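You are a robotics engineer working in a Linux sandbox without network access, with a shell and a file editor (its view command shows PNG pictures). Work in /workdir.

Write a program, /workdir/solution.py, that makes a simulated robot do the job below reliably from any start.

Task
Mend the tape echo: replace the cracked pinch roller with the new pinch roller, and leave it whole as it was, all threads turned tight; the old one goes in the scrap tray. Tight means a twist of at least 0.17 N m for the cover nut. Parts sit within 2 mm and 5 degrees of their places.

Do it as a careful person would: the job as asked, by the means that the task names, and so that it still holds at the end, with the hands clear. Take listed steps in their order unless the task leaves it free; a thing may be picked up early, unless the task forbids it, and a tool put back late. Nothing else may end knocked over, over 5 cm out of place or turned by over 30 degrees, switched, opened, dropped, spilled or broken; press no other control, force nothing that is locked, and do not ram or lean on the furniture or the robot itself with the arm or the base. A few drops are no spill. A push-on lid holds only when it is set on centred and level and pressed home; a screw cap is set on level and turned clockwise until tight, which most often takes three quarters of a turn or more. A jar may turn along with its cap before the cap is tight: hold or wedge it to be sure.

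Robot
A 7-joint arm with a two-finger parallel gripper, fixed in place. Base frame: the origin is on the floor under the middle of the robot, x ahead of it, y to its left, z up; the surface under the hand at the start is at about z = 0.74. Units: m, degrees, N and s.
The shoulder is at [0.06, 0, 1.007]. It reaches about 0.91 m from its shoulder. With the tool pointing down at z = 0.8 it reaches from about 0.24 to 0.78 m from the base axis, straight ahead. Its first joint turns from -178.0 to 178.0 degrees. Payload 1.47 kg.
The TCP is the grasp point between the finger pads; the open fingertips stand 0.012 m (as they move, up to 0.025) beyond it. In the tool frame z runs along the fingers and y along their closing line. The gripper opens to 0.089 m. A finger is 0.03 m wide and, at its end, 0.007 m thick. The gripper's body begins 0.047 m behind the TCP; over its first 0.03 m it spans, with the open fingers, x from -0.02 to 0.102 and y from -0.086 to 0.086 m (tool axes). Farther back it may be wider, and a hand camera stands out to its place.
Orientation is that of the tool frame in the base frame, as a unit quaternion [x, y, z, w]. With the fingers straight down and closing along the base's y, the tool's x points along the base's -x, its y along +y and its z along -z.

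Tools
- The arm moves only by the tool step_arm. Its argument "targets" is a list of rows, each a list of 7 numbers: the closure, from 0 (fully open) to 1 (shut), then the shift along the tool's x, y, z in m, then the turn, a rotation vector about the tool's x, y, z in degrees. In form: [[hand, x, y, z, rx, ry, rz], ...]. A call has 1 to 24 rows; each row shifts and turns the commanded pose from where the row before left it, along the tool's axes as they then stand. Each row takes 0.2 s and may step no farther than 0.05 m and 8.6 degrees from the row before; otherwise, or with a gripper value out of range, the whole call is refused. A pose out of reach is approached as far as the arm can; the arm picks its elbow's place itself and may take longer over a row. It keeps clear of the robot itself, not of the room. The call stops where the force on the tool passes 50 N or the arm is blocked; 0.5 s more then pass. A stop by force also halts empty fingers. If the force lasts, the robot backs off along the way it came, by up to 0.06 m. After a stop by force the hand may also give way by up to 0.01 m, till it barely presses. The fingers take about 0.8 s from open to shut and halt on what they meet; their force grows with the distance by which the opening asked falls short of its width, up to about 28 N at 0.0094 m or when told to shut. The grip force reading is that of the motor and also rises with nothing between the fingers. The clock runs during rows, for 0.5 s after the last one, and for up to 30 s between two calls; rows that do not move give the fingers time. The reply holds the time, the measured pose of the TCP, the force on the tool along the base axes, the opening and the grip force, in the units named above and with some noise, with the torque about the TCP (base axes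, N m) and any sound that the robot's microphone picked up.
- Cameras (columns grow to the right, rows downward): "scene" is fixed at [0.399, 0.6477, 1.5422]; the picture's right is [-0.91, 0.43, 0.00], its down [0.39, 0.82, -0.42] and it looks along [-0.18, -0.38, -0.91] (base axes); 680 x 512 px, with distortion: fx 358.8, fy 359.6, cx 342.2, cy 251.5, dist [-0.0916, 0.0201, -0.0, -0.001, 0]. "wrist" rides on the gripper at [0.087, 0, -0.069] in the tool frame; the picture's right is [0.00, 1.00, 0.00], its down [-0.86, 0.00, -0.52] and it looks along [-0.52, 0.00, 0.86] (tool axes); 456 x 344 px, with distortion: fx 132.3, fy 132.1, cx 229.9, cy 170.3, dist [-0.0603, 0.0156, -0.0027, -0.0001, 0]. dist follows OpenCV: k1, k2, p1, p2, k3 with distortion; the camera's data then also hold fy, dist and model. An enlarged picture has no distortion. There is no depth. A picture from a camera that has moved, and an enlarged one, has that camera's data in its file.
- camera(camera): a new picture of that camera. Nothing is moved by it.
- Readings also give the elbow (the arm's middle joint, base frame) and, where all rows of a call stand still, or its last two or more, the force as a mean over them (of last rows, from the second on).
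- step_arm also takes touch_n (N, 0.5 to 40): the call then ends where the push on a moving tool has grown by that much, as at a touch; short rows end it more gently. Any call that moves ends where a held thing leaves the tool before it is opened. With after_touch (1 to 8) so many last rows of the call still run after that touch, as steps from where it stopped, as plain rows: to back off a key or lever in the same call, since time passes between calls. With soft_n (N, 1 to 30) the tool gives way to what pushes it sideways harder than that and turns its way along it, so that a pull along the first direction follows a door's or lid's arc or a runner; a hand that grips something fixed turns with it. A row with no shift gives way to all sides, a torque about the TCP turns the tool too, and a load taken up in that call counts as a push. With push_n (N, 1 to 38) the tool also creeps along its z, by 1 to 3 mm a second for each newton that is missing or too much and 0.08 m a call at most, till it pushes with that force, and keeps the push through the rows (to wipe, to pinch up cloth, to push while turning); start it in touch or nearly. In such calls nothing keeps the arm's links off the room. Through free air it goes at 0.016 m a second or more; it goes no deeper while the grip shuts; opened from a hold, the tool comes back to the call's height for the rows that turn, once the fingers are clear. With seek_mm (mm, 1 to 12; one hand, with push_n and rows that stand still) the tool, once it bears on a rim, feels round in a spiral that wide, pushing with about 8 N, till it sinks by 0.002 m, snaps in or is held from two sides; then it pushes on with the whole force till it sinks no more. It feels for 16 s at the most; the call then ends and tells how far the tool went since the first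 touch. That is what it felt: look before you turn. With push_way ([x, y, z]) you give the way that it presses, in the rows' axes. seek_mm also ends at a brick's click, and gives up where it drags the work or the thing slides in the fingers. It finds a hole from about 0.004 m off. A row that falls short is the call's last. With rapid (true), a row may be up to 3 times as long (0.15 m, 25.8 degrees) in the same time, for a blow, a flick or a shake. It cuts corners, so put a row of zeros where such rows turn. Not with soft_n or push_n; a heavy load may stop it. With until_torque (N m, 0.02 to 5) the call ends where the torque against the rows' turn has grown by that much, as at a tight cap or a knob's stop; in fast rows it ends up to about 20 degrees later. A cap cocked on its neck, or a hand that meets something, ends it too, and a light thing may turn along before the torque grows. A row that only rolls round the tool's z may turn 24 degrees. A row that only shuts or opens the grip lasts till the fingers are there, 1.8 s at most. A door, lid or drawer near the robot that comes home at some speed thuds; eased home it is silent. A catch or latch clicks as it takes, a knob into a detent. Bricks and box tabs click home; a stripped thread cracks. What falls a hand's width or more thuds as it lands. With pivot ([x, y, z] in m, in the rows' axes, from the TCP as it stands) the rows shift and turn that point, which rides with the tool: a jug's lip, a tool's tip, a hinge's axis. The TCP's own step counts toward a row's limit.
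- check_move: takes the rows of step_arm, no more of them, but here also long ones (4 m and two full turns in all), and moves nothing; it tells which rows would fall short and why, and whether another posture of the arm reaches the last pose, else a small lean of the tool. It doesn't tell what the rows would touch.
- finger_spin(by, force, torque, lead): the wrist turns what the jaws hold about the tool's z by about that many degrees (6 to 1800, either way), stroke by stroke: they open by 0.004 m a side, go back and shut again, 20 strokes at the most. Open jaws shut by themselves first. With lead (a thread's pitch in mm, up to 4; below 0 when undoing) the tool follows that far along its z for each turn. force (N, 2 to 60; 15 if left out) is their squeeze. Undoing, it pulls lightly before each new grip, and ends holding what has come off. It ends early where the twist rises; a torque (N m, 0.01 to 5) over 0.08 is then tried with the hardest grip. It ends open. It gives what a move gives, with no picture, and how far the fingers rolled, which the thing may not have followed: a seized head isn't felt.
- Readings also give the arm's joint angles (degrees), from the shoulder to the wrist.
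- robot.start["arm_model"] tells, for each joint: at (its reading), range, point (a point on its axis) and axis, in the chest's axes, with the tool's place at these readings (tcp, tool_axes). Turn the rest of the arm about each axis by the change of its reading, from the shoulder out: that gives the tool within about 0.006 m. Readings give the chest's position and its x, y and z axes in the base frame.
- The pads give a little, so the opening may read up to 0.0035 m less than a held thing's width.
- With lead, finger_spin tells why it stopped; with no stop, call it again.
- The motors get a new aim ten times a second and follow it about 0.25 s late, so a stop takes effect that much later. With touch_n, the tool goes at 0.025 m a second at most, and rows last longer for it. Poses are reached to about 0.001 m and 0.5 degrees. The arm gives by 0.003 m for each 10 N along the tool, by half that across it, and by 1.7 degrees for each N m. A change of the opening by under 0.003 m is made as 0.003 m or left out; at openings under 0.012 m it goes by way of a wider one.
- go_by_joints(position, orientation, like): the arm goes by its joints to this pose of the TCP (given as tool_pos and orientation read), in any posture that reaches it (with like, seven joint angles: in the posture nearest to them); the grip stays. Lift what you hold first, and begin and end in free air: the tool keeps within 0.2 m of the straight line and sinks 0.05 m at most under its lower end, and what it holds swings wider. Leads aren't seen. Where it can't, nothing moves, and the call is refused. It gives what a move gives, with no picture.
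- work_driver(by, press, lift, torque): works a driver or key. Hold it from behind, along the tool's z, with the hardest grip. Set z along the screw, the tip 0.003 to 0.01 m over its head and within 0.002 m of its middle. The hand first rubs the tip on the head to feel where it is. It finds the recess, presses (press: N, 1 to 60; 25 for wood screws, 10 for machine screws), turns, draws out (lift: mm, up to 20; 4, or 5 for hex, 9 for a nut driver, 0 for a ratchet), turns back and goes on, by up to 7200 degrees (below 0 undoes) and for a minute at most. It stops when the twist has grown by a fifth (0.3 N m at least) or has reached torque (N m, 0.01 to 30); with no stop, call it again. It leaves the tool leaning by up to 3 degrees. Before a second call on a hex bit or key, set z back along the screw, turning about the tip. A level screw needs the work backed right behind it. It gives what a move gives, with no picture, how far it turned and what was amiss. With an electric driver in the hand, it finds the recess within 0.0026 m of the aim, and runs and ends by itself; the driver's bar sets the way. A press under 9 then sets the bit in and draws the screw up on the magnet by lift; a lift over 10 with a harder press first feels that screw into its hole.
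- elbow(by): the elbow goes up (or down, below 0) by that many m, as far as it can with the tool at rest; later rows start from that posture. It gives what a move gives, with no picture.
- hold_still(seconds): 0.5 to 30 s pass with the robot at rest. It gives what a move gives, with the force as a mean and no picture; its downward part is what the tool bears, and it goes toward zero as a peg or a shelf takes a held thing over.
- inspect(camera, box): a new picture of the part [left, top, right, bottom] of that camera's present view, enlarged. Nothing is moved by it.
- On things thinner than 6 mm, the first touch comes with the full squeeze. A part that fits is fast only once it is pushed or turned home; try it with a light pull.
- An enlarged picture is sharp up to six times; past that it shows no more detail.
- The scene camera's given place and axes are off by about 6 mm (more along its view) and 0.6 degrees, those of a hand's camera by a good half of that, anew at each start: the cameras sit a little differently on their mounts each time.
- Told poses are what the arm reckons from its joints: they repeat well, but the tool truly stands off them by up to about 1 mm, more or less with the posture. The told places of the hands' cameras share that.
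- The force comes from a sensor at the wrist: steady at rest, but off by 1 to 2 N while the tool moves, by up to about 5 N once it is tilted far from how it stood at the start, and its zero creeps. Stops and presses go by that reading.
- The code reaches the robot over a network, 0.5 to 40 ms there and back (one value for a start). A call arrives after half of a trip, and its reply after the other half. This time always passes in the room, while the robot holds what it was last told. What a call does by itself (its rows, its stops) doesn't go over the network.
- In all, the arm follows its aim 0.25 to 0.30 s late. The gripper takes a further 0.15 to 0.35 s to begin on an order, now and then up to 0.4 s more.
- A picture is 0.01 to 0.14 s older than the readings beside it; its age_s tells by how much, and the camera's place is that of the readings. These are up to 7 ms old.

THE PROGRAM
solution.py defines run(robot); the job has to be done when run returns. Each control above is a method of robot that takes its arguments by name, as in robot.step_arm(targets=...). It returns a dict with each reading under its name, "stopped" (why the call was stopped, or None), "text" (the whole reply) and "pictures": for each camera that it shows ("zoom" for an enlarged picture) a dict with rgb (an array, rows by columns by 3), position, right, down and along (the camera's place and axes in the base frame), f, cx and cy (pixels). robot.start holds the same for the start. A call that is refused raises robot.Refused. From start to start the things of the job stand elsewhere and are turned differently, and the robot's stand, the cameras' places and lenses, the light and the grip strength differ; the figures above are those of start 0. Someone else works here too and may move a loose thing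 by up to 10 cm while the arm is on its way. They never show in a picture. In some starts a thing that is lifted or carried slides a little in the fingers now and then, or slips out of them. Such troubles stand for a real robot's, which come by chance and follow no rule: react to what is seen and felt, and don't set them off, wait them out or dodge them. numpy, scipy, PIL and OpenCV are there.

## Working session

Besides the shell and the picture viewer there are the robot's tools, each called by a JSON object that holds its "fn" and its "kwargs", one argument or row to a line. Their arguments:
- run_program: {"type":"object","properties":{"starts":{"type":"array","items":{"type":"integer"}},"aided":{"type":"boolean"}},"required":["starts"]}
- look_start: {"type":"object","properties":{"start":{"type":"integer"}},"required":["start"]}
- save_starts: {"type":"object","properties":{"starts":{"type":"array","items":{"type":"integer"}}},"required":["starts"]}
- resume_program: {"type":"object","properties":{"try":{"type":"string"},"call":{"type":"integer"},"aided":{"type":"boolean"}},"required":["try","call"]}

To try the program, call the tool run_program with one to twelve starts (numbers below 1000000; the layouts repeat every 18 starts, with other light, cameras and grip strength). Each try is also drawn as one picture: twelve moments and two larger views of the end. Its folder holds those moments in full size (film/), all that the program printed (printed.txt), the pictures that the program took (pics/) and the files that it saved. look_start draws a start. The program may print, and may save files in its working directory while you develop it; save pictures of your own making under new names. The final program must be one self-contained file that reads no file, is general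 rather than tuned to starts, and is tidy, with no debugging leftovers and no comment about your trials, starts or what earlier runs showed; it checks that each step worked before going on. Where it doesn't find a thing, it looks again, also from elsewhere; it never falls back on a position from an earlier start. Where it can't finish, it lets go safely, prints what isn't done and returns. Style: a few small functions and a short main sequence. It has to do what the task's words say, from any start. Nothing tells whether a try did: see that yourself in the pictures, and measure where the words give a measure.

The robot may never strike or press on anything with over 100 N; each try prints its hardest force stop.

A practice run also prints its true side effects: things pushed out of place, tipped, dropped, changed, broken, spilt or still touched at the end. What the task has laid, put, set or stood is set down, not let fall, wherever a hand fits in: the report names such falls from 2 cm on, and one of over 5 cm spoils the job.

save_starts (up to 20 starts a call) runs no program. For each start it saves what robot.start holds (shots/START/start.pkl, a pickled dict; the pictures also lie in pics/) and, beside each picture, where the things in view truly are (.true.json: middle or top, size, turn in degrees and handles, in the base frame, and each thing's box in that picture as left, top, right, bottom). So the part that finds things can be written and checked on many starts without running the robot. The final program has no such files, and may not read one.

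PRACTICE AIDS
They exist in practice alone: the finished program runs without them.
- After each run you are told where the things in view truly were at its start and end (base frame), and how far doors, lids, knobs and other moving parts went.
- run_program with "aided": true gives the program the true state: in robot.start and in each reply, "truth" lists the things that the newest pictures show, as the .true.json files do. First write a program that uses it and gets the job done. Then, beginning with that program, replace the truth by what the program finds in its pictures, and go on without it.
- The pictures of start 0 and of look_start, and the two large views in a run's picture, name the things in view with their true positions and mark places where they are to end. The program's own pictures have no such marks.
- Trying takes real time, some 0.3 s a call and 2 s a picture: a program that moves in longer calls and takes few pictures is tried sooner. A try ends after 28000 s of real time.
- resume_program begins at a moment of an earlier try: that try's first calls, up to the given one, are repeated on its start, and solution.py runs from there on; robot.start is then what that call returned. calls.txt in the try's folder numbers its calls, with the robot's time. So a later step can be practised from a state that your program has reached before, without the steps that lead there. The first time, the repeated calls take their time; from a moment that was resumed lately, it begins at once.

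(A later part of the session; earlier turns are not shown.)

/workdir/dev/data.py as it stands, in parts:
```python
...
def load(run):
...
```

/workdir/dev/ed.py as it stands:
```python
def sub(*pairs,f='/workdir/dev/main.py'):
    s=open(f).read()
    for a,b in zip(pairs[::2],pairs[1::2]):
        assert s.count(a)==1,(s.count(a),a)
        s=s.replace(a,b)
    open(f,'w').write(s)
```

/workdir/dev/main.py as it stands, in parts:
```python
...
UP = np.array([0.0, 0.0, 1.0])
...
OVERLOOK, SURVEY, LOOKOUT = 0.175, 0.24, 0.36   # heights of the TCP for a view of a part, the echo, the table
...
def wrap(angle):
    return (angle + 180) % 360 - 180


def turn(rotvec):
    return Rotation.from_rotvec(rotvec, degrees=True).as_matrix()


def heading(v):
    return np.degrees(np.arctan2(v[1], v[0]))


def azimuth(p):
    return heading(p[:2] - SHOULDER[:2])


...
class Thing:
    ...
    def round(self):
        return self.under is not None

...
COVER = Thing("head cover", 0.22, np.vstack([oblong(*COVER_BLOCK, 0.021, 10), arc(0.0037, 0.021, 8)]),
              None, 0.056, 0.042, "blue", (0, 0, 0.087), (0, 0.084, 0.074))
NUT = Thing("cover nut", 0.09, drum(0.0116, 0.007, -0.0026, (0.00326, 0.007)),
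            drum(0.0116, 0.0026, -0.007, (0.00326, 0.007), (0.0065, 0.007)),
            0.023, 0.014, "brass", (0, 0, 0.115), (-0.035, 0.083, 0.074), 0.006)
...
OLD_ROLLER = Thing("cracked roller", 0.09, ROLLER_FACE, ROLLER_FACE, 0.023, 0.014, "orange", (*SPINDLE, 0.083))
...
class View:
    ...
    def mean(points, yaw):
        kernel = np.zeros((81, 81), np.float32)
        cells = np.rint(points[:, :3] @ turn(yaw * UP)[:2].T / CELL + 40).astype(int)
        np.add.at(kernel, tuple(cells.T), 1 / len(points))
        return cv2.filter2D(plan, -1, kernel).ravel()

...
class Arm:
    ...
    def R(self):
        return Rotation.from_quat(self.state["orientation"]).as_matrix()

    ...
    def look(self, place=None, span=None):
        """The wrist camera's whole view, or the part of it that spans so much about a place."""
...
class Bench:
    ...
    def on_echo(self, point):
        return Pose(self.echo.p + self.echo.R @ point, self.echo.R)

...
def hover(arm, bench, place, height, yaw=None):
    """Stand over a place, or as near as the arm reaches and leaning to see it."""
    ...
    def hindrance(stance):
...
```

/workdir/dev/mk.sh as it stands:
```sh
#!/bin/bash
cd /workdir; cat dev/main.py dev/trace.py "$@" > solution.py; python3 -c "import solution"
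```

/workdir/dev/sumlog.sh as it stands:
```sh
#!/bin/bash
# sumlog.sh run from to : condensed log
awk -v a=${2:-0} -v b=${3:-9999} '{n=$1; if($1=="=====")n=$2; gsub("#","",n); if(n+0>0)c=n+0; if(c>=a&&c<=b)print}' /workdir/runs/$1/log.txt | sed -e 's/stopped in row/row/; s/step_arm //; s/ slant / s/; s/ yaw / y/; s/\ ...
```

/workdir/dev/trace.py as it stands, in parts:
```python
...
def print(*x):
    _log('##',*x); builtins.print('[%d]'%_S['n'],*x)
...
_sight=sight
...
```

{"fn": "run_program", "kwargs": {
  "starts": [1000,1001,1002,1003,1004,1005,1006,1007,1008],
  "aided": true
}}

```text
start 1000: the program ran to its end; ended at 776 s after 308 calls; force stops 0; side effects: none; picture: runs/045_start1000/film.png
truly, at the start (base frame, m): tape echo middle [0.454, 0.449, 0.8], turned -33.0 degrees; new pinch roller middle [0.169, 0.584, 0.747], turned -104.0 degrees; head cover middle [0.435, 0.42, 0.827], turned -33.0 degrees; cover nut middle [0.435, 0.42, 0.855], turned -33.0 degrees; scrap tray top [0.276, 0.635, 0.744], turned -26.0 degrees
truly, at the end (base frame, m): tape echo middle [0.454, 0.449, 0.8], turned -33.0 degrees; head cover middle [0.435, 0.42, 0.827], turned -33.0 degrees; cover nut middle [0.435, 0.419, 0.855], turned 162.0 degrees; cracked pinch roller middle [0.276, 0.634, 0.751], turned -15.0 degrees; scrap tray top [0.276, 0.635, 0.744], turned -26.0 degrees; scrap tray middle [0.276, 0.635, 0.753], turned -26.0 degrees; tape echo leaflet middle [0.499, 0.771, 0.873], turned -47.0 degrees; tape echo time knob middle [0.406, 0.374, 0.778], turned to 135.0 degrees (shut 0.0, open 270.0); tape echo repeat knob middle [0.442, 0.351, 0.778], turned to 135.0 degrees (shut 0.0, open 270.0); tape echo mix knob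 middle [0.477, 0.329, 0.778], turned to 135.0 degrees (shut 0.0, open 270.0)
truly, parts that move: tape echo time knob turns from 0 (shut) to 270 (open) degrees: 135 at the start, 135 to 135 on the way, 135 at the end; tape echo repeat knob turns from 0 (shut) to 270 (open) degrees: 135 at the start, 135 to 135 on the way, 135 at the end; tape echo mix knob turns from 0 (shut) to 270 (open) degrees: 135 at the start, 135 to 135 on the way, 135 at the end; blue card box left side turns from 90 (shut) to 0 (open) degrees: 0 at the start, 0 to 0 on the way, 0 at the end; blue card box left back ear turns from 90 (shut) to 0 (open) degrees: 0 at the start, 0 to 0 on the way, 0 at the end; blue card box left front ear turns from 90 (shut) to 0 (open) degrees: -0 at the start, -0 to -0 on the way, -0 at the end; blue card box left lid wing turns from 90 (shut) to 0 (open) degrees: 0 at the start, 0 to 0 on the way, 0 at the end
[308] The tape echo is mended.

start 1001: the program ran to its end; ended at 758 s after 318 calls; force stops 0; side effects: none; picture: runs/045_start1001/film.png
truly, at the start (base frame, m): tape echo middle [0.485, 0.074, 0.8], turned -142.0 degrees; new pinch roller middle [0.475, 0.263, 0.747], turned 79.0 degrees; head cover middle [0.463, 0.102, 0.827], turned -142.0 degrees; cover nut middle [0.463, 0.102, 0.855], turned -142.0 degrees; scrap tray top [0.56, 0.305, 0.744], turned -90.0 degrees; tape echo repeat knob middle [0.397, 0.118, 0.778], turned to 135.0 degrees (shut 0.0, open 270.0); tape echo mix knob middle [0.364, 0.092, 0.778], turned to 135.0 degrees (shut 0.0, open 270.0); tape echo time knob middle [0.43, 0.144, 0.778], turned to 135.0 degrees (shut 0.0, open 270.0); scrap tray middle [0.56, 0.305, 0.753],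 turned -90.0 degrees
truly, at the end (base frame, m): tape echo middle [0.485, 0.074, 0.8], turned -142.0 degrees; head cover middle [0.463, 0.103, 0.827], turned -141.0 degrees; cover nut middle [0.463, 0.102, 0.855], turned -5.0 degrees; cracked pinch roller middle [0.559, 0.306, 0.751], turned -90.0 degrees; scrap tray top [0.56, 0.305, 0.744], turned -90.0 degrees; scrap tray middle [0.56, 0.305, 0.753], turned -90.0 degrees; tape echo time knob middle [0.429, 0.144, 0.778], turned to 135.0 degrees (shut 0.0, open 270.0); tape echo repeat knob middle [0.396, 0.118, 0.778], turned to 135.0 degrees (shut 0.0, open 270.0); tape echo leaflet middle [0.794, 0.119, 0.873], turned -99.0 degrees; tape echo mix knob middle [0.364, 0.092, 0.778], turned to 135.0 degrees (shut 0.0, open 270.0)
truly, parts that move: tape echo repeat knob turns from 0 (shut) to 270 (open) degrees: 135 at the start, 135 to 135 on the way, 135 at the end; tape echo mix knob turns from 0 (shut) to 270 (open) degrees: 135 at the start, 135 to 135 on the way, 135 at the end; tape echo time knob turns from 0 (shut) to 270 (open) degrees: 135 at the start, 135 to 135 on the way, 135 at the end; blue card box left back ear turns from 90 (shut) to 0 (open) degrees: 0 at the start, 0 to 0 on the way, 0 at the end; blue card box left lid wing turns from 90 (shut) to 0 (open) degrees: 0 at the start, 0 to 0 on the way, 0 at the end; blue card box left side turns from 90 (shut) to 0 (open) degrees: 0 at the start, 0 to 0 on the way, 0 at the end; blue card box back wall turns from 90 (shut) to 0 (open) degrees: -0 at the start, -0 to -0 on the way, -0 at the end; blue card box lid turns from 90 (shut) to 0 (open) degrees: 0 at the start, 0 to 0 on the way, 0 at the end
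[318] The tape echo is mended.

start 1002: the program ran to its end; ended at 769 s after 314 calls; force stops 0; side effects: none; picture: runs/045_start1002/film.png
truly, at the start (base frame, m): tape echo middle [0.449, 0.346, 0.8], turned -3.0 degrees; new pinch roller middle [0.327, 0.624, 0.747], turned -36.0 degrees; head cover middle [0.447, 0.311, 0.827], turned -3.0 degrees; cover nut middle [0.447, 0.311, 0.855], turned -3.0 degrees; scrap tray top [0.127, 0.57, 0.744], turned 131.0 degrees; scrap tray middle [0.127, 0.57, 0.753], turned 131.0 degrees
truly, at the end (base frame, m): tape echo middle [0.449, 0.346, 0.8], turned -3.0 degrees; head cover middle [0.448, 0.31, 0.827], turned -3.0 degrees; cover nut middle [0.447, 0.311, 0.855], turned -27.0 degrees; cracked pinch roller middle [0.127, 0.571, 0.751], turned -31.0 degrees; scrap tray top [0.127, 0.57, 0.744], turned 131.0 degrees; scrap tray middle [0.127, 0.57, 0.753], turned 131.0 degrees; tape echo leaflet middle [0.55, 0.626, 0.873], turned -48.0 degrees
truly, parts that move: blue card box left front ear turns from 90 (shut) to 0 (open) degrees: -0 at the start, -0 to -0 on the way, -0 at the end; blue card box left side turns from 90 (shut) to 0 (open) degrees: 0 at the start, 0 to 0 on the way, 0 at the end; tape echo repeat knob turns from 0 (shut) to 270 (open) degrees: 135 at the start, 135 to 135 on the way, 135 at the end; tape echo mix knob turns from 0 (shut) to 270 (open) degrees: 135 at the start, 135 to 135 on the way, 135 at the end; tape echo time knob turns from 0 (shut) to 270 (open) degrees: 135 at the start, 135 to 135 on the way, 135 at the end; blue card box left back ear turns from 90 (shut) to 0 (open) degrees: 0 at the start, 0 to 0 on the way, 0 at the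 end; blue card box left lid wing turns from 90 (shut) to 0 (open) degrees: 0 at the start, 0 to 0 on the way, 0 at the end; blue card box front wall turns from 90 (shut) to 0 (open) degrees: -0 at the start, -0 to -0 on the way, -0 at the end
[314] The tape echo is mended.

start 1003: the program ran to its end; ended at 772 s after 311 calls; force stops 0; side effects: none; picture: runs/045_start1003/film.png
truly, at the start (base frame, m): tape echo middle [0.447, 0.119, 0.8], turned -97.0 degrees; new pinch roller middle [0.513, 0.474, 0.747], turned 156.0 degrees; head cover middle [0.412, 0.123, 0.827], turned -97.0 degrees; cover nut middle [0.412, 0.123, 0.855], turned -97.0 degrees; scrap tray top [0.35, 0.387, 0.744], turned -141.0 degrees; tape echo mix knob middle [0.348, 0.047, 0.778], turned to 135.0 degrees (shut 0.0, open 270.0); tape echo repeat knob middle [0.353, 0.089, 0.778], turned to 135.0 degrees (shut 0.0, open 270.0); tape echo time knob middle [0.359, 0.13, 0.778], turned to 135.0 degrees (shut 0.0, open 270.0); badge tin middle [0.37, -0.065, 0.749], turned -78.0 degrees; memory stick pack middle [0.47, -0.065, 0.748], turned -6.0 degrees; blue card box left front ear middle [0.382, -0.151, 0.741], turned to -0.0 degrees (shut 90.0, open 0.0); cased cassette middle [0.6, -0.078, 0.775], turned 0.0 degrees; blue card box left side middle [0.483, -0.151, 0.741], turned to 0.0 degrees (shut 90.0, open 0.0); blue card box left back ear middle [0.582, -0.151, 0.741], turned to 0.0 degrees (shut 90.0, open 0.0); blue card box front wall middle [0.384, -0.27, 0.741], turned to -0.0 degrees (shut 90.0, open 0.0); blue card box wall top middle [0.358, -0.27, 0.741], turned to -0.0 degrees (shut 90.0, open 0.0)
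truly, at the end (base frame, m): tape echo middle [0.447, 0.119, 0.8], turned -97.0 degrees; head cover middle [0.412, 0.124, 0.827], turned -97.0 degrees; cover nut middle [0.412, 0.123, 0.855], turned 77.0 degrees; cracked pinch roller middle [0.348, 0.386, 0.751], turned 16.0 degrees; scrap tray top [0.35, 0.387, 0.744], turned -141.0 degrees; scrap tray middle [0.35, 0.387, 0.753], turned -141.0 degrees; tape echo time knob middle [0.359, 0.13, 0.778], turned to 135.0 degrees (shut 0.0, open 270.0); tape echo repeat knob middle [0.353, 0.089, 0.778], turned to 135.0 degrees (shut 0.0, open 270.0); tape echo mix knob middle [0.348, 0.047, 0.778], turned to 135.0 degrees (shut 0.0, open 270.0); tape echo leaflet middle [0.708, 0.27, 0.873], turned -93.0 degrees
truly, parts that move: tape echo mix knob turns from 0 (shut) to 270 (open) degrees: 135 at the start, 135 to 135 on the way, 135 at the end; tape echo repeat knob turns from 0 (shut) to 270 (open) degrees: 135 at the start, 135 to 135 on the way, 135 at the end; tape echo time knob turns from 0 (shut) to 270 (open) degrees: 135 at the start, 135 to 135 on the way, 135 at the end; blue card box left front ear turns from 90 (shut) to 0 (open) degrees: -0 at the start, -0 to -0 on the way, -0 at the end; blue card box left side turns from 90 (shut) to 0 (open) degrees: 0 at the start, 0 to 0 on the way, 0 at the end; blue card box left back ear turns from 90 (shut) to 0 (open) degrees: 0 at the start, 0 to 0 on the way, 0 at the end; blue card box front wall turns from 90 (shut) to 0 (open) degrees: -0 at the start, -0 to -0 on the way, -0 at the end; blue card box wall top turns from 90 (shut) to 0 (open) degrees: -0 at the start, -0 to -0 on the way, -0 at the end
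[311] The tape echo is mended.

start 1004: the program ran to its end; ended at 785 s after 323 calls; force stops 0; side effects: none; picture: runs/045_start1004/film.png
truly, at the start (base frame, m): tape echo middle [0.448, -0.052, 0.8], turned -115.0 degrees; new pinch roller middle [0.386, 0.128, 0.747], turned -122.0 degrees; head cover middle [0.415, -0.038, 0.827], turned -115.0 degrees; cover nut middle [0.415, -0.038, 0.855], turned -115.0 degrees; scrap tray top [0.508, 0.196, 0.744], turned 23.0 degrees; tape echo time knob middle [0.366, -0.015, 0.778], turned to 135.0 degrees (shut 0.0, open 270.0); tape echo repeat knob middle [0.349, -0.053, 0.778], turned to 135.0 degrees (shut 0.0, open 270.0); tape echo mix knob middle [0.331, -0.091, 0.778], turned to 135.0 degrees (shut 0.0, open 270.0); scrap tray middle [0.508, 0.196, 0.753], turned 23.0 degrees
truly, at the end (base frame, m): tape echo middle [0.447, -0.052, 0.8], turned -115.0 degrees; head cover middle [0.415, -0.037, 0.827], turned -115.0 degrees; cover nut middle [0.415, -0.038, 0.855], turned -139.0 degrees; cracked pinch roller middle [0.51, 0.197, 0.751], turned 0.0 degrees; scrap tray top [0.508, 0.197, 0.744], turned 23.0 degrees; scrap tray middle [0.508, 0.197, 0.753], turned 23.0 degrees; tape echo leaflet middle [0.756, 0.109, 0.873], turned -104.0 degrees; tape echo time knob middle [0.366, -0.015, 0.778], turned to 135.0 degrees (shut 0.0, open 270.0); tape echo repeat knob middle [0.349, -0.053, 0.778], turned to 135.0 degrees (shut 0.0, open 270.0); tape echo mix knob middle [0.331, -0.091, 0.778], turned to 135.0 degrees (shut 0.0, open 270.0)
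truly, parts that move: tape echo time knob turns from 0 (shut) to 270 (open) degrees: 135 at the start, 135 to 135 on the way, 135 at the end; tape echo repeat knob turns from 0 (shut) to 270 (open) degrees: 135 at the start, 135 to 135 on the way, 135 at the end; tape echo mix knob turns from 0 (shut) to 270 (open) degrees: 135 at the start, 135 to 135 on the way, 135 at the end; blue card box left back ear turns from 90 (shut) to 0 (open) degrees: 0 at the start, 0 to 0 on the way, 0 at the end; blue card box left side turns from 90 (shut) to 0 (open) degrees: 0 at the start, 0 to 0 on the way, 0 at the end; blue card box left lid wing turns from 90 (shut) to 0 (open) degrees: 0 at the start, 0 to 0 on the way, 0 at the end; blue card box left front ear turns from 90 (shut) to 0 (open) degrees: -0 at the start, -0 to -0 on the way, -0 at the end; blue card box back wall turns from 90 (shut) to 0 (open) degrees: -0 at the start, -0 to -0 on the way, -0 at the end
[323] The tape echo is mended.

start 1005: the program ran to its end; ended at 854 s after 366 calls; force stops 0; side effects: none; picture: runs/045_start1005/film.png
truly, at the start (base frame, m): tape echo middle [0.367, 0.468, 0.8], turned -19.0 degrees; new pinch roller middle [0.146, 0.536, 0.747], turned -97.0 degrees; head cover middle [0.356, 0.435, 0.827], turned -19.0 degrees; cover nut middle [0.356, 0.435, 0.855], turned -19.0 degrees; scrap tray top [0.106, 0.673, 0.744], turned 47.0 degrees; tape echo time knob middle [0.339, 0.383, 0.778], turned to 135.0 degrees (shut 0.0, open 270.0); tape echo repeat knob middle [0.379, 0.37, 0.778], turned to 135.0 degrees (shut 0.0, open 270.0)
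truly, at the end (base frame, m): tape echo middle [0.367, 0.468, 0.8], turned -19.0 degrees; head cover middle [0.355, 0.434, 0.827], turned -19.0 degrees; cover nut middle [0.356, 0.435, 0.855], turned 138.0 degrees; cracked pinch roller middle [0.106, 0.674, 0.751], turned -106.0 degrees; scrap tray top [0.106, 0.673, 0.744], turned 47.0 degrees; scrap tray middle [0.106, 0.673, 0.753], turned 47.0 degrees; tape echo time knob middle [0.339, 0.383, 0.778], turned to 135.0 degrees (shut 0.0, open 270.0); tape echo repeat knob middle [0.379, 0.37, 0.778], turned to 135.0 degrees (shut 0.0, open 270.0)
truly, parts that move: tape echo time knob turns from 0 (shut) to 270 (open) degrees: 135 at the start, 135 to 135 on the way, 135 at the end; tape echo repeat knob turns from 0 (shut) to 270 (open) degrees: 135 at the start, 135 to 135 on the way, 135 at the end; tape echo mix knob turns from 0 (shut) to 270 (open) degrees: 135 at the start, 135 to 135 on the way, 135 at the end; blue card box left back ear turns from 90 (shut) to 0 (open) degrees: 0 at the start, 0 to 0 on the way, 0 at the end; blue card box left side turns from 90 (shut) to 0 (open) degrees: 0 at the start, 0 to 0 on the way, 0 at the end; blue card box left lid wing turns from 90 (shut) to 0 (open) degrees: 0 at the start, 0 to 0 on the way, 0 at the end; blue card box left front ear turns from 90 (shut) to 0 (open) degrees: -0 at the start, -0 to -0 on the way, -0 at the end
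[260] Setback: the head cover has left the fingers
[366] The tape echo is mended.

start 1006: the program ran to its end; ended at 748 s after 306 calls; force stops 0; side effects: none; picture: runs/045_start1006/film.png
truly, at the start (base frame, m): tape echo middle [0.436, 0.308, 0.8], turned -56.0 degrees; new pinch roller middle [0.343, 0.622, 0.747], turned -119.0 degrees; head cover middle [0.406, 0.288, 0.827], turned -56.0 degrees; cover nut middle [0.406, 0.288, 0.855], turned -56.0 degrees; scrap tray top [0.467, 0.527, 0.744], turned 117.0 degrees; tape echo time knob middle [0.362, 0.258, 0.778], turned to 135.0 degrees (shut 0.0, open 270.0); tape echo repeat knob middle [0.385, 0.223, 0.778], turned to 135.0 degrees (shut 0.0, open 270.0); tape echo mix knob middle [0.409, 0.188, 0.778], turned to 135.0 degrees (shut 0.0, open 270.0); badge tin middle [0.555, 0.11, 0.749], turned -33.0 degrees; memory stick pack middle [0.626, 0.18, 0.748], turned 39.0 degrees; scrap tray middle [0.467, 0.527, 0.753], turned 117.0 degrees
truly, at the end (base frame, m): tape echo middle [0.435, 0.308, 0.8], turned -56.0 degrees; head cover middle [0.407, 0.288, 0.827], turned -56.0 degrees; cover nut middle [0.406, 0.288, 0.855], turned -73.0 degrees; cracked pinch roller middle [0.469, 0.527, 0.751], turned 105.0 degrees; scrap tray top [0.468, 0.527, 0.744], turned 117.0 degrees; scrap tray middle [0.468, 0.527, 0.753], turned 117.0 degrees; tape echo leaflet middle [0.554, 0.754, 0.873], turned -61.0 degrees; tape echo time knob middle [0.362, 0.257, 0.778], turned to 135.0 degrees (shut 0.0, open 270.0); tape echo repeat knob middle [0.385, 0.223, 0.778], turned to 135.0 degrees (shut 0.0, open 270.0); tape echo mix knob middle [0.409, 0.188, 0.778], turned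 to 135.0 degrees (shut 0.0, open 270.0); cased cassette middle [0.727, 0.263, 0.775], turned 45.0 degrees; memory stick pack middle [0.626, 0.18, 0.748], turned 39.0 degrees
truly, parts that move: tape echo time knob turns from 0 (shut) to 270 (open) degrees: 135 at the start, 135 to 135 on the way, 135 at the end; tape echo repeat knob turns from 0 (shut) to 270 (open) degrees: 135 at the start, 135 to 135 on the way, 135 at the end; tape echo mix knob turns from 0 (shut) to 270 (open) degrees: 135 at the start, 135 to 135 on the way, 135 at the end; blue card box left front ear turns from 90 (shut) to 0 (open) degrees: -0 at the start, -0 to -0 on the way, -0 at the end; blue card box left side turns from 90 (shut) to 0 (open) degrees: 0 at the start, 0 to 0 on the way, 0 at the end; blue card box left back ear turns from 90 (shut) to 0 (open) degrees: 0 at the start, 0 to 0 on the way, 0 at the end; blue card box front wall turns from 90 (shut) to 0 (open) degrees: -0 at the start, -0 to -0 on the way, -0 at the end; blue card box wall top turns from 90 (shut) to 0 (open) degrees: -0 at the start, -0 to -0 on the way, -0 at the end
[306] The tape echo is mended.

start 1007: the program ran to its end; ended at 785 s after 310 calls; force stops 0; side effects: none; picture: runs/045_start1007/film.png
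truly, at the start (base frame, m): tape echo middle [0.449, -0.098, 0.8], turned -62.0 degrees; new pinch roller middle [0.349, 0.173, 0.747], turned 59.0 degrees; head cover middle [0.418, -0.115, 0.827], turned -62.0 degrees; cover nut middle [0.418, -0.115, 0.855], turned -62.0 degrees; scrap tray top [0.545, 0.184, 0.744], turned -104.0 degrees; scrap tray middle [0.545, 0.184, 0.753], turned -104.0 degrees; tape echo time knob middle [0.37, -0.14, 0.778], turned to 135.0 degrees (shut 0.0, open 270.0)
truly, at the end (base frame, m): tape echo middle [0.448, -0.098, 0.8], turned -62.0 degrees; head cover middle [0.417, -0.114, 0.827], turned -62.0 degrees; cover nut middle [0.417, -0.115, 0.855], turned 173.0 degrees; cracked pinch roller middle [0.547, 0.182, 0.751], turned -75.0 degrees; scrap tray top [0.545, 0.184, 0.744], turned -104.0 degrees; scrap tray middle [0.545, 0.184, 0.753], turned -104.0 degrees; tape echo leaflet middle [0.808, 0.103, 0.873], turned -93.0 degrees; tape echo time knob middle [0.369, -0.14, 0.778], turned to 135.0 degrees (shut 0.0, open 270.0); tape echo repeat knob middle [0.389, -0.177, 0.778], turned to 135.0 degrees (shut 0.0, open 270.0)
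truly, parts that move: tape echo time knob turns from 0 (shut) to 270 (open) degrees: 135 at the start, 135 to 135 on the way, 135 at the end; tape echo repeat knob turns from 0 (shut) to 270 (open) degrees: 135 at the start, 135 to 135 on the way, 135 at the end; tape echo mix knob turns from 0 (shut) to 270 (open) degrees: 135 at the start, 135 to 135 on the way, 135 at the end; blue card box left back ear turns from 90 (shut) to 0 (open) degrees: 0 at the start, 0 to 0 on the way, 0 at the end; blue card box left side turns from 90 (shut) to 0 (open) degrees: 0 at the start, 0 to 0 on the way, 0 at the end; blue card box left lid wing turns from 90 (shut) to 0 (open) degrees: 0 at the start, 0 to 0 on the way, 0 at the end; blue card box left front ear turns from 90 (shut) to 0 (open) degrees: -0 at the start, -0 to -0 on the way, -0 at the end; blue card box back wall turns from 90 (shut) to 0 (open) degrees: -0 at the start, -0 to -0 on the way, -0 at the end
[310] The tape echo is mended.

start 1008: the program ran to its end; ended at 744 s after 307 calls; force stops 0; side effects: none; picture: runs/045_start1008/film.png
truly, at the start (base frame, m): tape echo middle [0.463, 0.444, 0.8], turned -78.0 degrees; new pinch roller middle [0.248, 0.506, 0.747], turned -134.0 degrees; head cover middle [0.428, 0.437, 0.827], turned -78.0 degrees; cover nut middle [0.428, 0.437, 0.855], turned -78.0 degrees; scrap tray top [0.251, 0.636, 0.744], turned 86.0 degrees; scrap tray middle [0.251, 0.636, 0.753], turned 86.0 degrees
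truly, at the end (base frame, m): tape echo middle [0.462, 0.444, 0.8], turned -78.0 degrees; head cover middle [0.429, 0.436, 0.827], turned -78.0 degrees; cover nut middle [0.428, 0.437, 0.855], turned 51.0 degrees; cracked pinch roller middle [0.25, 0.636, 0.751], turned -60.0 degrees; scrap tray top [0.251, 0.636, 0.744], turned 86.0 degrees; scrap tray middle [0.251, 0.636, 0.753], turned 86.0 degrees; tape echo time knob middle [0.375, 0.425, 0.778], turned to 135.0 degrees (shut 0.0, open 270.0); tape echo repeat knob middle [0.384, 0.384, 0.778], turned to 135.0 degrees (shut 0.0, open 270.0); tape echo mix knob middle [0.393, 0.343, 0.778], turned to 135.0 degrees (shut 0.0, open 270.0)
truly, parts that move: tape echo time knob turns from 0 (shut) to 270 (open) degrees: 135 at the start, 135 to 135 on the way, 135 at the end; tape echo repeat knob turns from 0 (shut) to 270 (open) degrees: 135 at the start, 135 to 135 on the way, 135 at the end; tape echo mix knob turns from 0 (shut) to 270 (open) degrees: 135 at the start, 135 to 135 on the way, 135 at the end; blue card box left front ear turns from 90 (shut) to 0 (open) degrees: -0 at the start, -0 to -0 on the way, -0 at the end; blue card box left side turns from 90 (shut) to 0 (open) degrees: 0 at the start, 0 to 0 on the way, 0 at the end; blue card box left back ear turns from 90 (shut) to 0 (open) degrees: 0 at the start, 0 to 0 on the way, 0 at the end; blue card box left lid wing turns from 90 (shut) to 0 (open) degrees: 0 at the start, 0 to 0 on the way, 0 at the end
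[307] The tape echo is mended.
```

```bash
cd /workdir; python3 - <<'E'
import pickle,glob,numpy as np
np.set_printoptions(precision=1,suppress=True)
for d in sorted(glob.glob('runs/02[56]_start*')+glob.glob('runs/045_*')):
    try: rec=pickle.load(open(d+'/rec.pkl','rb'))
    except Exception: continue
    t0=rec[0][-1]; te=rec[-1][-1]
    cov=[r for r in rec if r[1]=='head cover']
    if not cov: continue
    tc=cov[-1][-1]
    def rel(t):
        e=t['tape echo']; a=np.radians(e['yaw']); R=np.array([[np.cos(a),np.sin(a)],[-np.sin(a),np.cos(a)]])
        return R@(np.array(t['head cover']['centre'][:2])-e['centre'][:2])*1000, t['head cover']['yaw']-e['yaw']
    try:
        a=np.radians(te['tape echo']['yaw']); R=np.array([[np.cos(a),np.sin(a)],[-np.sin(a),np.cos(a)]])
        print(d[5:],'set',rel(tc)[0]-rel(t0)[0],'end',rel(te)[0]-rel(t0)[0],rel(te)[1],'cover-nut',R@(np.array(te['head cover']['centre'][:2])-te['cover nut']['centre'][:2])*1000)
    except KeyError as e: print(d,e)
E
dev/sumlog.sh 045_start1005 240 335 150 | grep -v "tape echo q" | cut -c1-150 | head -60
```

```text
026_start10 set [0. 0.] end [0. 0.] 0.0 cover-nut [0. 0.]
026_start11 set [-0.8  0.6] end [-0.8  0.6] 0.0 cover-nut [-0.2  1.4]
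026_start12 set [ 0.1 -1. ] end [ 0.1 -1. ] 0.0 cover-nut [0. 0.]
026_start13 set [-1.  -0.1] end [-1.  -0.1] 0.0 cover-nut [0. 0.]
026_start14 set [-1.3  0.5] end [-1.3  0.5] 0.0 cover-nut [0.9 0.4]
026_start15 set [-0.6 -1.3] end [-0.6 -1.3] 0.0 cover-nut [0.9 0.3]
026_start16 set [ 0.8 -0.6] end [ 0.8 -0.6] 0.0 cover-nut [0. 0.]
026_start17 set [-1.4 -0.4] end [-1.4 -0.4] 0.0 cover-nut [0. 0.]
026_start9 set [0. 0.] end [0. 0.] 0.0 cover-nut [0.7 1.9]
045_start1000 set [0. 0.] end [0. 0.] 0.0 cover-nut [-0.5  0.8]
045_start1001 set [-0.6 -0.8] end [-0.6 -0.8] 1.0 cover-nut [-0.6 -0.8]
045_start1002 set [0. 0.] end [ 1.1 -0.9] 0.0 cover-nut [ 1.1 -0.9]
045_start1003 set [-1.  -0.1] end [-1.  -0.1] 0.0 cover-nut [-1.  -0.1]
045_start1004 set [-0.9 -0.4] end [-1.3  0.5] 0.0 cover-nut [-0.9 -0.4]
045_start1005 set [-0.6 -1.3] end [-0.6 -1.3] 0.0 cover-nut [-0.6 -1.3]
045_start1006 set [ 0.8 -0.6] end [1.1 1.7] 0.0 cover-nut [0.6 0.8]
045_start1007 set [-0.5 -0.9] end [-0.9  0.5] 0.0 cover-nut [-0.9  0.5]
045_start1008 set [-0.2 -1. ] end [1.4 1.7] 0.0 cover-nut [1.2 0.8]
 #243 roller cap q 0.76 [0.4014 0.4124 0.836 ] s0 y150.8 err [0.4 -0.6 0. ] tilt 0 M 0.49 
===== 243 put_back head cover t 512.1
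 #248 head cover q 0.94 [0.3816 0.5134 0.8347] s0 y-18.5 err [-0.4 0.4 -0.3] tilt 0 M 0.83 
 250 best_stance head cover at [0.3816 0.5134 0.835 ] rel 76 lean 0 x 0.000 [7, 1, 0, 0, 0, 0]
 #254 head cover q 0.94 [0.3821 0.5133 0.8348] s0 y-18.4 err [0.1 0.3 -0.2] tilt 0 M 0.86 
 #259 head cover q 0.70 [0.3826 0.5135 0.8471] s0 y-18.4 err [0.6 -0.5 0.1] tilt 0 hold [0.3 -0. 19.9] tilt -0.1 kept 0.69 slid 0.70
 260 {} t 531.6 [0.3644, 0.4618, 0.9138] F [-0.2, 1.0, 0.6] w 0.0423 gf 1.4 row 5: the held thing left the tool 
## Setback: the head cover has left the fingers
 #265 head cover q 0.90 [0.3683 0.4754 0.8357] s25 y161.5 err [-0.7 -0.6 -1.3] tilt 25 M 0.81 D 0.00
 #266 head cover q 0.33 [0.7076 0.3266 0.8304] s5 y132.2 err [338.6 -149.4 -6.6] tilt 25 M 0.00 D 0.00
 #267 head cover q 0.63 [0.3134 0.4588 0.7472] s10 y161.6 err [-55.6 -17.2 -89.8] tilt 25 M 0.58 D 0.50
 #268 head cover q 0.38 [0.4926 0.1791 0.7489] s19 y41.7 err [123.6 -296.9 -88.1] tilt 25 M 0.00 D 0.00
 #270 head cover q 0.90 [0.3685 0.4755 0.837 ] s25 y161.5 err [-0.5 -0.5 0. ] tilt 25 M 0.76 D 0.00
 #273 head cover q 0.69 [0.3701 0.4756 0.8403] s24 y160.6 err [1.1 -0.4 3.3] tilt 25 M 0.49 D 0.00
 274 pin_down head cover [0.3702 0.4757 0.836 ] err [1.2 -0.3 -1. ] tilt 25 M 0.62
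 #279 head cover q 0.91 [0.3686 0.475 0.836 ] s25 y161.5 err [-0.4 -1. -1. ] tilt 25 M 0.84 
 281 best_stance head cover at [0.3686 0.475 0.836 ] rel 76 lean 0 x 0.030 [3, 3, 0, 0, 0, 0]
 #285 head cover q 0.74 [0.3691 0.475 0.8367] s25 y161.4 err [0.1 -1. -0.3] tilt 25 M 0.64 
 #290 head cover q 0.48 [0.3587 0.4767 0.8427] s1 y-18.6 err [-10.3 0.7 -5.3] tilt 25 hold [19.7 0.9 24.6] tilt -0.6 kept 0.31 slid 0.48
 292 best_stance head cover at [0.382 0.5132 0.835 ] rel 76 lean -1 x 0.020 [1, 0, 0, 0, 0, 0]
 #294 head cover q 0.50 [0.3805 0.5137 0.8663] s0 y-18.6 err [-11.5 0.7 -5.7] tilt 24 hold [18.4 0.9 24.5] tilt -0.6 kept 0.48 slid 0.50
 296 {'touch_n': 2.5} t 575.7 [0.3658, 0.5191, 0.8766] F [-0.8, 1.0, 0.1] w 0.0648 gf 27.4 row 2: touch 
 #303 head cover q 0.95 [0.3944 0.5209 0.8348] s1 y-18.8 err [-0.6 0.9 -0.2] tilt 0 M 0.87 
 305 best_stance head cover at [0.3944 0.5208 0.835 ] rel 76 lean 0 x 0.000 [3, 1, 0, 0, 0, 0]
 #309 head cover q 0.93 [0.395 0.5203 0.8351] s0 y-18.8 err [0. 0.3 0.1] tilt 0 M 0.86 
 #314 head cover q 0.70 [0.3948 0.5205 0.8466] s0 y-18.5 err [-0.2 -0.5 -0.4] tilt 0 hold [-0. -0. 19.9] tilt 0.5 kept 0.70 slid 0.70
 #316 head cover q 0.72 [0.3551 0.4349 0.8912] s1 y-18.5 err [0.1 -0.1 0.2] tilt 0 hold [-0. -0.1 23.2] tilt 0.5 kept 0.49 slid 0.72
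 323 {'touch_n': 2.5} t 612.1 [0.3555, 0.4343, 0.8505] F [-0.5, 0.9, 1.3] w 0.0559 gf 27.8 row 15: touch 
 #327 head cover q 0.91 [0.3557 0.4337 0.8274] s0 y-18.6 err [0.7 -0.3 0.4] tilt 0 M 0.80 
===== 327 screw_on cover nut t 617.0
 #332 cover nut q 0.78 [0.3486 0.5233 0.8211] s0 y-49.4 err [-0.4 0.3 0.1] tilt 0 M 0.49 
 334 best_stance cover nut at [0.3486 0.5233 0.821 ] rel -0 lean 0 x 0.000 [0, 0, 0, 0, 0, 0]
```

```bash
cd /workdir; python3 - <<'E'
import pickle,glob,numpy as np
for d in sorted(glob.glob('runs/02[0-6]_start*')+glob.glob('runs/045_*')):
    try: rec=pickle.load(open(d+'/rec.pkl','rb'))
    except Exception: continue
    first={}; out={}
    for r in rec:
        for k,t in r[-1].items():
            if k in('head cover','cover nut','roller cap','cracked pinch roller') or 'cap' in k: continue
            c=np.array(t['centre']); first.setdefault(k,c)
            if np.linalg.norm(c-first[k])>0.006 and abs(c[2]-first[k][2])<0.003: out.setdefault(k,(r[0],(c-first[k]).round(3).tolist()))
    if out: print(d,out)
E
awk 'length>120{print FILENAME": "FNR": "length}' dev/main.py | tr '\n' ' '; awk 'length>120{print FNR": "$0}' dev/main.py
```

```text
runs/024_start2 {'new pinch roller': (194, [-0.194, -0.033, 0.0])}
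runs/024_start3 {'new pinch roller': (192, [0.028, 0.015, 0.0])}
runs/026_start9 {'new pinch roller': (194, [0.017, 0.176, 0.0])}
dev/main.py: 265: 122 dev/main.py: 287: 140 dev/main.py: 1042: 122 dev/main.py: 1090: 125 dev/main.py: 1247: 125 265:         return tuple(np.moveaxis(np.clip(np.rint(uv[..., ::-1]), 0, np.array(self.rgb.shape[:2]) - 1).astype(int), -1, 0))
287:         even = (change < 0.035 + 1.3 * np.median(change[seeds])) & (np.hypot((red + 0.05 * light) / 0.08, (blue - 0.1 * light) / 0.115) < 1)
1042:             yield lean, height, -abs(inclination - lie) / 2 - lie / 2.5 * (part is not OLD_ROLLER) - 700 * (height - rest)
1090:             merit += 30 + max(worth - hindrance(grip._replace(middle=middle, yaw=way + grip.yaw)) for grip, worth in tipping)
1247:     for height, aside, swing in ((0.27, 0, 0), (OVERLOOK, 0, -80), (OVERLOOK, 0.05, 0), (OVERLOOK, 0, 80), (OVERLOOK, 0, 0)):
```

```bash
cd /workdir; python3 - <<'E'
import sys; sys.path.insert(0,'dev')
from ed import sub
sub('''        return tuple(np.moveaxis(np.clip(np.rint(uv[..., ::-1]), 0, np.array(self.rgb.shape[:2]) - 1).astype(int), -1, 0))
''','''        nearest = np.clip(np.rint(uv[..., ::-1]), 0, np.array(self.rgb.shape[:2]) - 1)
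        return tuple(np.moveaxis(nearest.astype(int), -1, 0))
''','''        even = (change < 0.035 + 1.3 * np.median(change[seeds])) & (np.hypot((red + 0.05 * light) / 0.08, (blue - 0.1 * light) / 0.115) < 1)
''','''        alike = np.hypot((red + 0.05 * light) / 0.08, (blue - 0.1 * light) / 0.115) < 1
        even = alike & (change < 0.035 + 1.3 * np.median(change[seeds]))
''','''            yield lean, height, -abs(inclination - lie) / 2 - lie / 2.5 * (part is not OLD_ROLLER) - 700 * (height - rest)
''','''            cost = abs(inclination - lie) / 2 + lie / 2.5 * (part is not OLD_ROLLER) + 700 * (height - rest)
            yield lean, height, -cost
''','''            merit += 30 + max(worth - hindrance(grip._replace(middle=middle, yaw=way + grip.yaw)) for grip, worth in tipping)
''','''            merit += 30 + max(worth - hindrance(grip._replace(middle=middle, yaw=way + grip.yaw))
                              for grip, worth in tipping)
''','''    for height, aside, swing in ((0.27, 0, 0), (OVERLOOK, 0, -80), (OVERLOOK, 0.05, 0), (OVERLOOK, 0, 80), (OVERLOOK, 0, 0)):
        hover(arm, bench, nut.p + turn(way * UP) @ (-aside, aside, 0), height, way + swing)
''','''    for above, aside, swing in ((0.095, 0, 0), (0, 0, -80), (0, 0.05, 0), (0, 0, 80), (0, 0, 0)):
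        hover(arm, bench, nut.p + turn(way * UP) @ (-aside, aside, 0), OVERLOOK + above, way + swing)
''')
E
awk 'length>120' dev/main.py; grep "=====" runs/045_start1008/log.txt | tail -4;  grep "=====" runs/045_start1008/log.txt | head -4
cat > dev/x11.py <<'E'
def experiment(arm,bench):
    out=[]
    for sw in (-100,-60,-20,20,60,100):
        hover(arm,bench,bench.echo.p,OVERLOOK+0.02,azimuth(bench.echo.p)+sw)
        ps=[]
        for t in (NUT,COVER):
            g=bench.on_echo(t.seat); v=arm.look(g.p,t.span); (p,R),q=_sight(v,t,g,0.0001); ps.append(p)
        out.append([*((ps[1]-ps[0])@bench.echo.R*1000)[:2],wrap(2*(heading(R[:,0])-heading(bench.echo.R[:,0])))/2])
    builtins.print('cover-nut mm, deg',np.mean(out,0).round(2),'sd',np.std(out,0).round(2))
E
```

```text
===== 239 put_back head cover t 480.0
===== 266 screw_on cover nut t 514.4
===== 301 scrap cracked roller t 736.1
===== 305 stand_clear t 740.4
===== 0 get_bearings t 0.0
===== 15 calibrate t 20.1
===== 31 find scrap tray t 51.0
===== 41 find new roller t 62.7
```

```bash
cd /workdir; python3 dev/mkres.py 045_start1008 41 x11.py
```

```text
(no output)
```

{"fn": "resume_program", "kwargs": {
  "try": "045_start1008",
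  "call": 41
}}

```text
start 1008: the program ran to its end; ended at 86 s after 20 calls; force stops 0; side effects: none; picture: runs/046_start1008/film.png
truly, at the start (base frame, m): tape echo middle [0.463, 0.444, 0.8], turned -78.0 degrees; new pinch roller middle [0.248, 0.506, 0.747], turned -134.0 degrees; head cover middle [0.428, 0.437, 0.827], turned -78.0 degrees; cover nut middle [0.428, 0.437, 0.855], turned -78.0 degrees; scrap tray top [0.251, 0.636, 0.744], turned 86.0 degrees; scrap tray middle [0.251, 0.636, 0.753], turned 86.0 degrees
truly, at the end (base frame, m): tape echo middle [0.463, 0.444, 0.8], turned -78.0 degrees; new pinch roller middle [0.248, 0.506, 0.747], turned -134.0 degrees; head cover middle [0.428, 0.437, 0.827], turned -78.0 degrees; cover nut middle [0.428, 0.437, 0.855], turned -78.0 degrees; scrap tray top [0.251, 0.636, 0.744], turned 86.0 degrees; tape echo time knob middle [0.375, 0.425, 0.778], turned to 135.0 degrees (shut 0.0, open 270.0); tape echo repeat knob middle [0.384, 0.384, 0.778], turned to 135.0 degrees (shut 0.0, open 270.0); tape echo mix knob middle [0.393, 0.343, 0.778], turned to 135.0 degrees (shut 0.0, open 270.0); scrap tray middle [0.251, 0.636, 0.753], turned 86.0 degrees; memory stick pack middle [0.626, 0.251, 0.748], turned 39.0 degrees; badge tin middle [0.555, 0.18, 0.749], turned -33.0 degrees; cased cassette middle [0.727, 0.333, 0.775], turned 45.0 degrees; tape echo leaflet middle [0.687, 0.671, 0.873], turned -30.0 degrees; blue card box left side middle [0.696, 0.2, 0.741], turned to 0.0 degrees (shut 90.0, open 0.0); blue card box left front ear middle [0.624, 0.128, 0.741], turned to -0.0 degrees (shut 90.0, open 0.0); blue card box left back ear middle [0.766, 0.269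, 0.741], turned to 0.0 degrees (shut 90.0, open 0.0)
truly, parts that move: tape echo time knob turns from 0 (shut) to 270 (open) degrees: 135 at the start, 135 to 135 on the way, 135 at the end; tape echo repeat knob turns from 0 (shut) to 270 (open) degrees: 135 at the start, 135 to 135 on the way, 135 at the end; tape echo mix knob turns from 0 (shut) to 270 (open) degrees: 135 at the start, 135 to 135 on the way, 135 at the end; blue card box left front ear turns from 90 (shut) to 0 (open) degrees: -0 at the start, -0 to -0 on the way, -0 at the end; blue card box left side turns from 90 (shut) to 0 (open) degrees: 0 at the start, 0 to 0 on the way, 0 at the end; blue card box left back ear turns from 90 (shut) to 0 (open) degrees: 0 at the start, 0 to 0 on the way, 0 at the end
cover-nut mm, deg [-0.03  0.    0.1 ] sd [0.37 0.18 0.27]
```

```bash
cd /workdir; python3 dev/mkres.py 045_start1008 305 x11.py
```

```text
(no output)
```

{"fn": "resume_program", "kwargs": {
  "try": "045_start1008",
  "call": 305
}}

```text
start 1008: the program ran to its end; ended at 764 s after 20 calls; force stops 0; side effects: none; picture: runs/047_start1008/film.png
truly, at the start (base frame, m): tape echo middle [0.463, 0.444, 0.8], turned -78.0 degrees; new pinch roller middle [0.248, 0.506, 0.747], turned -134.0 degrees; head cover middle [0.428, 0.437, 0.827], turned -78.0 degrees; cover nut middle [0.428, 0.437, 0.855], turned -78.0 degrees; scrap tray top [0.251, 0.636, 0.744], turned 86.0 degrees; scrap tray middle [0.251, 0.636, 0.753], turned 86.0 degrees
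truly, at the end (base frame, m): tape echo middle [0.462, 0.444, 0.8], turned -78.0 degrees; head cover middle [0.429, 0.436, 0.827], turned -78.0 degrees; cover nut middle [0.428, 0.437, 0.855], turned 51.0 degrees; cracked pinch roller middle [0.25, 0.636, 0.751], turned -60.0 degrees; scrap tray top [0.251, 0.636, 0.744], turned 86.0 degrees; tape echo time knob middle [0.375, 0.425, 0.778], turned to 135.0 degrees (shut 0.0, open 270.0); tape echo repeat knob middle [0.384, 0.384, 0.778], turned to 135.0 degrees (shut 0.0, open 270.0); tape echo mix knob middle [0.393, 0.343, 0.778], turned to 135.0 degrees (shut 0.0, open 270.0); scrap tray middle [0.251, 0.636, 0.753], turned 86.0 degrees; memory stick pack middle [0.626, 0.251, 0.748], turned 39.0 degrees; badge tin middle [0.555, 0.18, 0.749], turned -33.0 degrees; cased cassette middle [0.727, 0.333, 0.775], turned 45.0 degrees; tape echo leaflet middle [0.687, 0.671, 0.873], turned -30.0 degrees; blue card box left side middle [0.696, 0.2, 0.741], turned to 0.0 degrees (shut 90.0, open 0.0); blue card box left front ear middle [0.624, 0.128, 0.741], turned to -0.0 degrees (shut 90.0, open 0.0); blue card box left back ear middle [0.766, 0.269, 0.741], turned to 0.0 degrees (shut 90.0, open 0.0)
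truly, parts that move: tape echo time knob turns from 0 (shut) to 270 (open) degrees: 135 at the start, 135 to 135 on the way, 135 at the end; tape echo repeat knob turns from 0 (shut) to 270 (open) degrees: 135 at the start, 135 to 135 on the way, 135 at the end; tape echo mix knob turns from 0 (shut) to 270 (open) degrees: 135 at the start, 135 to 135 on the way, 135 at the end; blue card box left side turns from 90 (shut) to 0 (open) degrees: 0 at the start, 0 to 0 on the way, 0 at the end; blue card box left front ear turns from 90 (shut) to 0 (open) degrees: -0 at the start, -0 to -0 on the way, -0 at the end; blue card box left back ear turns from 90 (shut) to 0 (open) degrees: 0 at the start, 0 to 0 on the way, 0 at the end; blue card box left lid wing turns from 90 (shut) to 0 (open) degrees: 0 at the start, 0 to 0 on the way, 0 at the end
cover-nut mm, deg [0.79 0.92 0.05] sd [0.48 0.21 0.26]
```

```bash
cd /workdir; cp dev/main.py dev/main_v3.py; cp dev/main.py solution.py; python3 -c "import solution"; python3 -m pyflakes solution.py 2>&1 | head
```

```text
python3.13: No module named pyflakes
```

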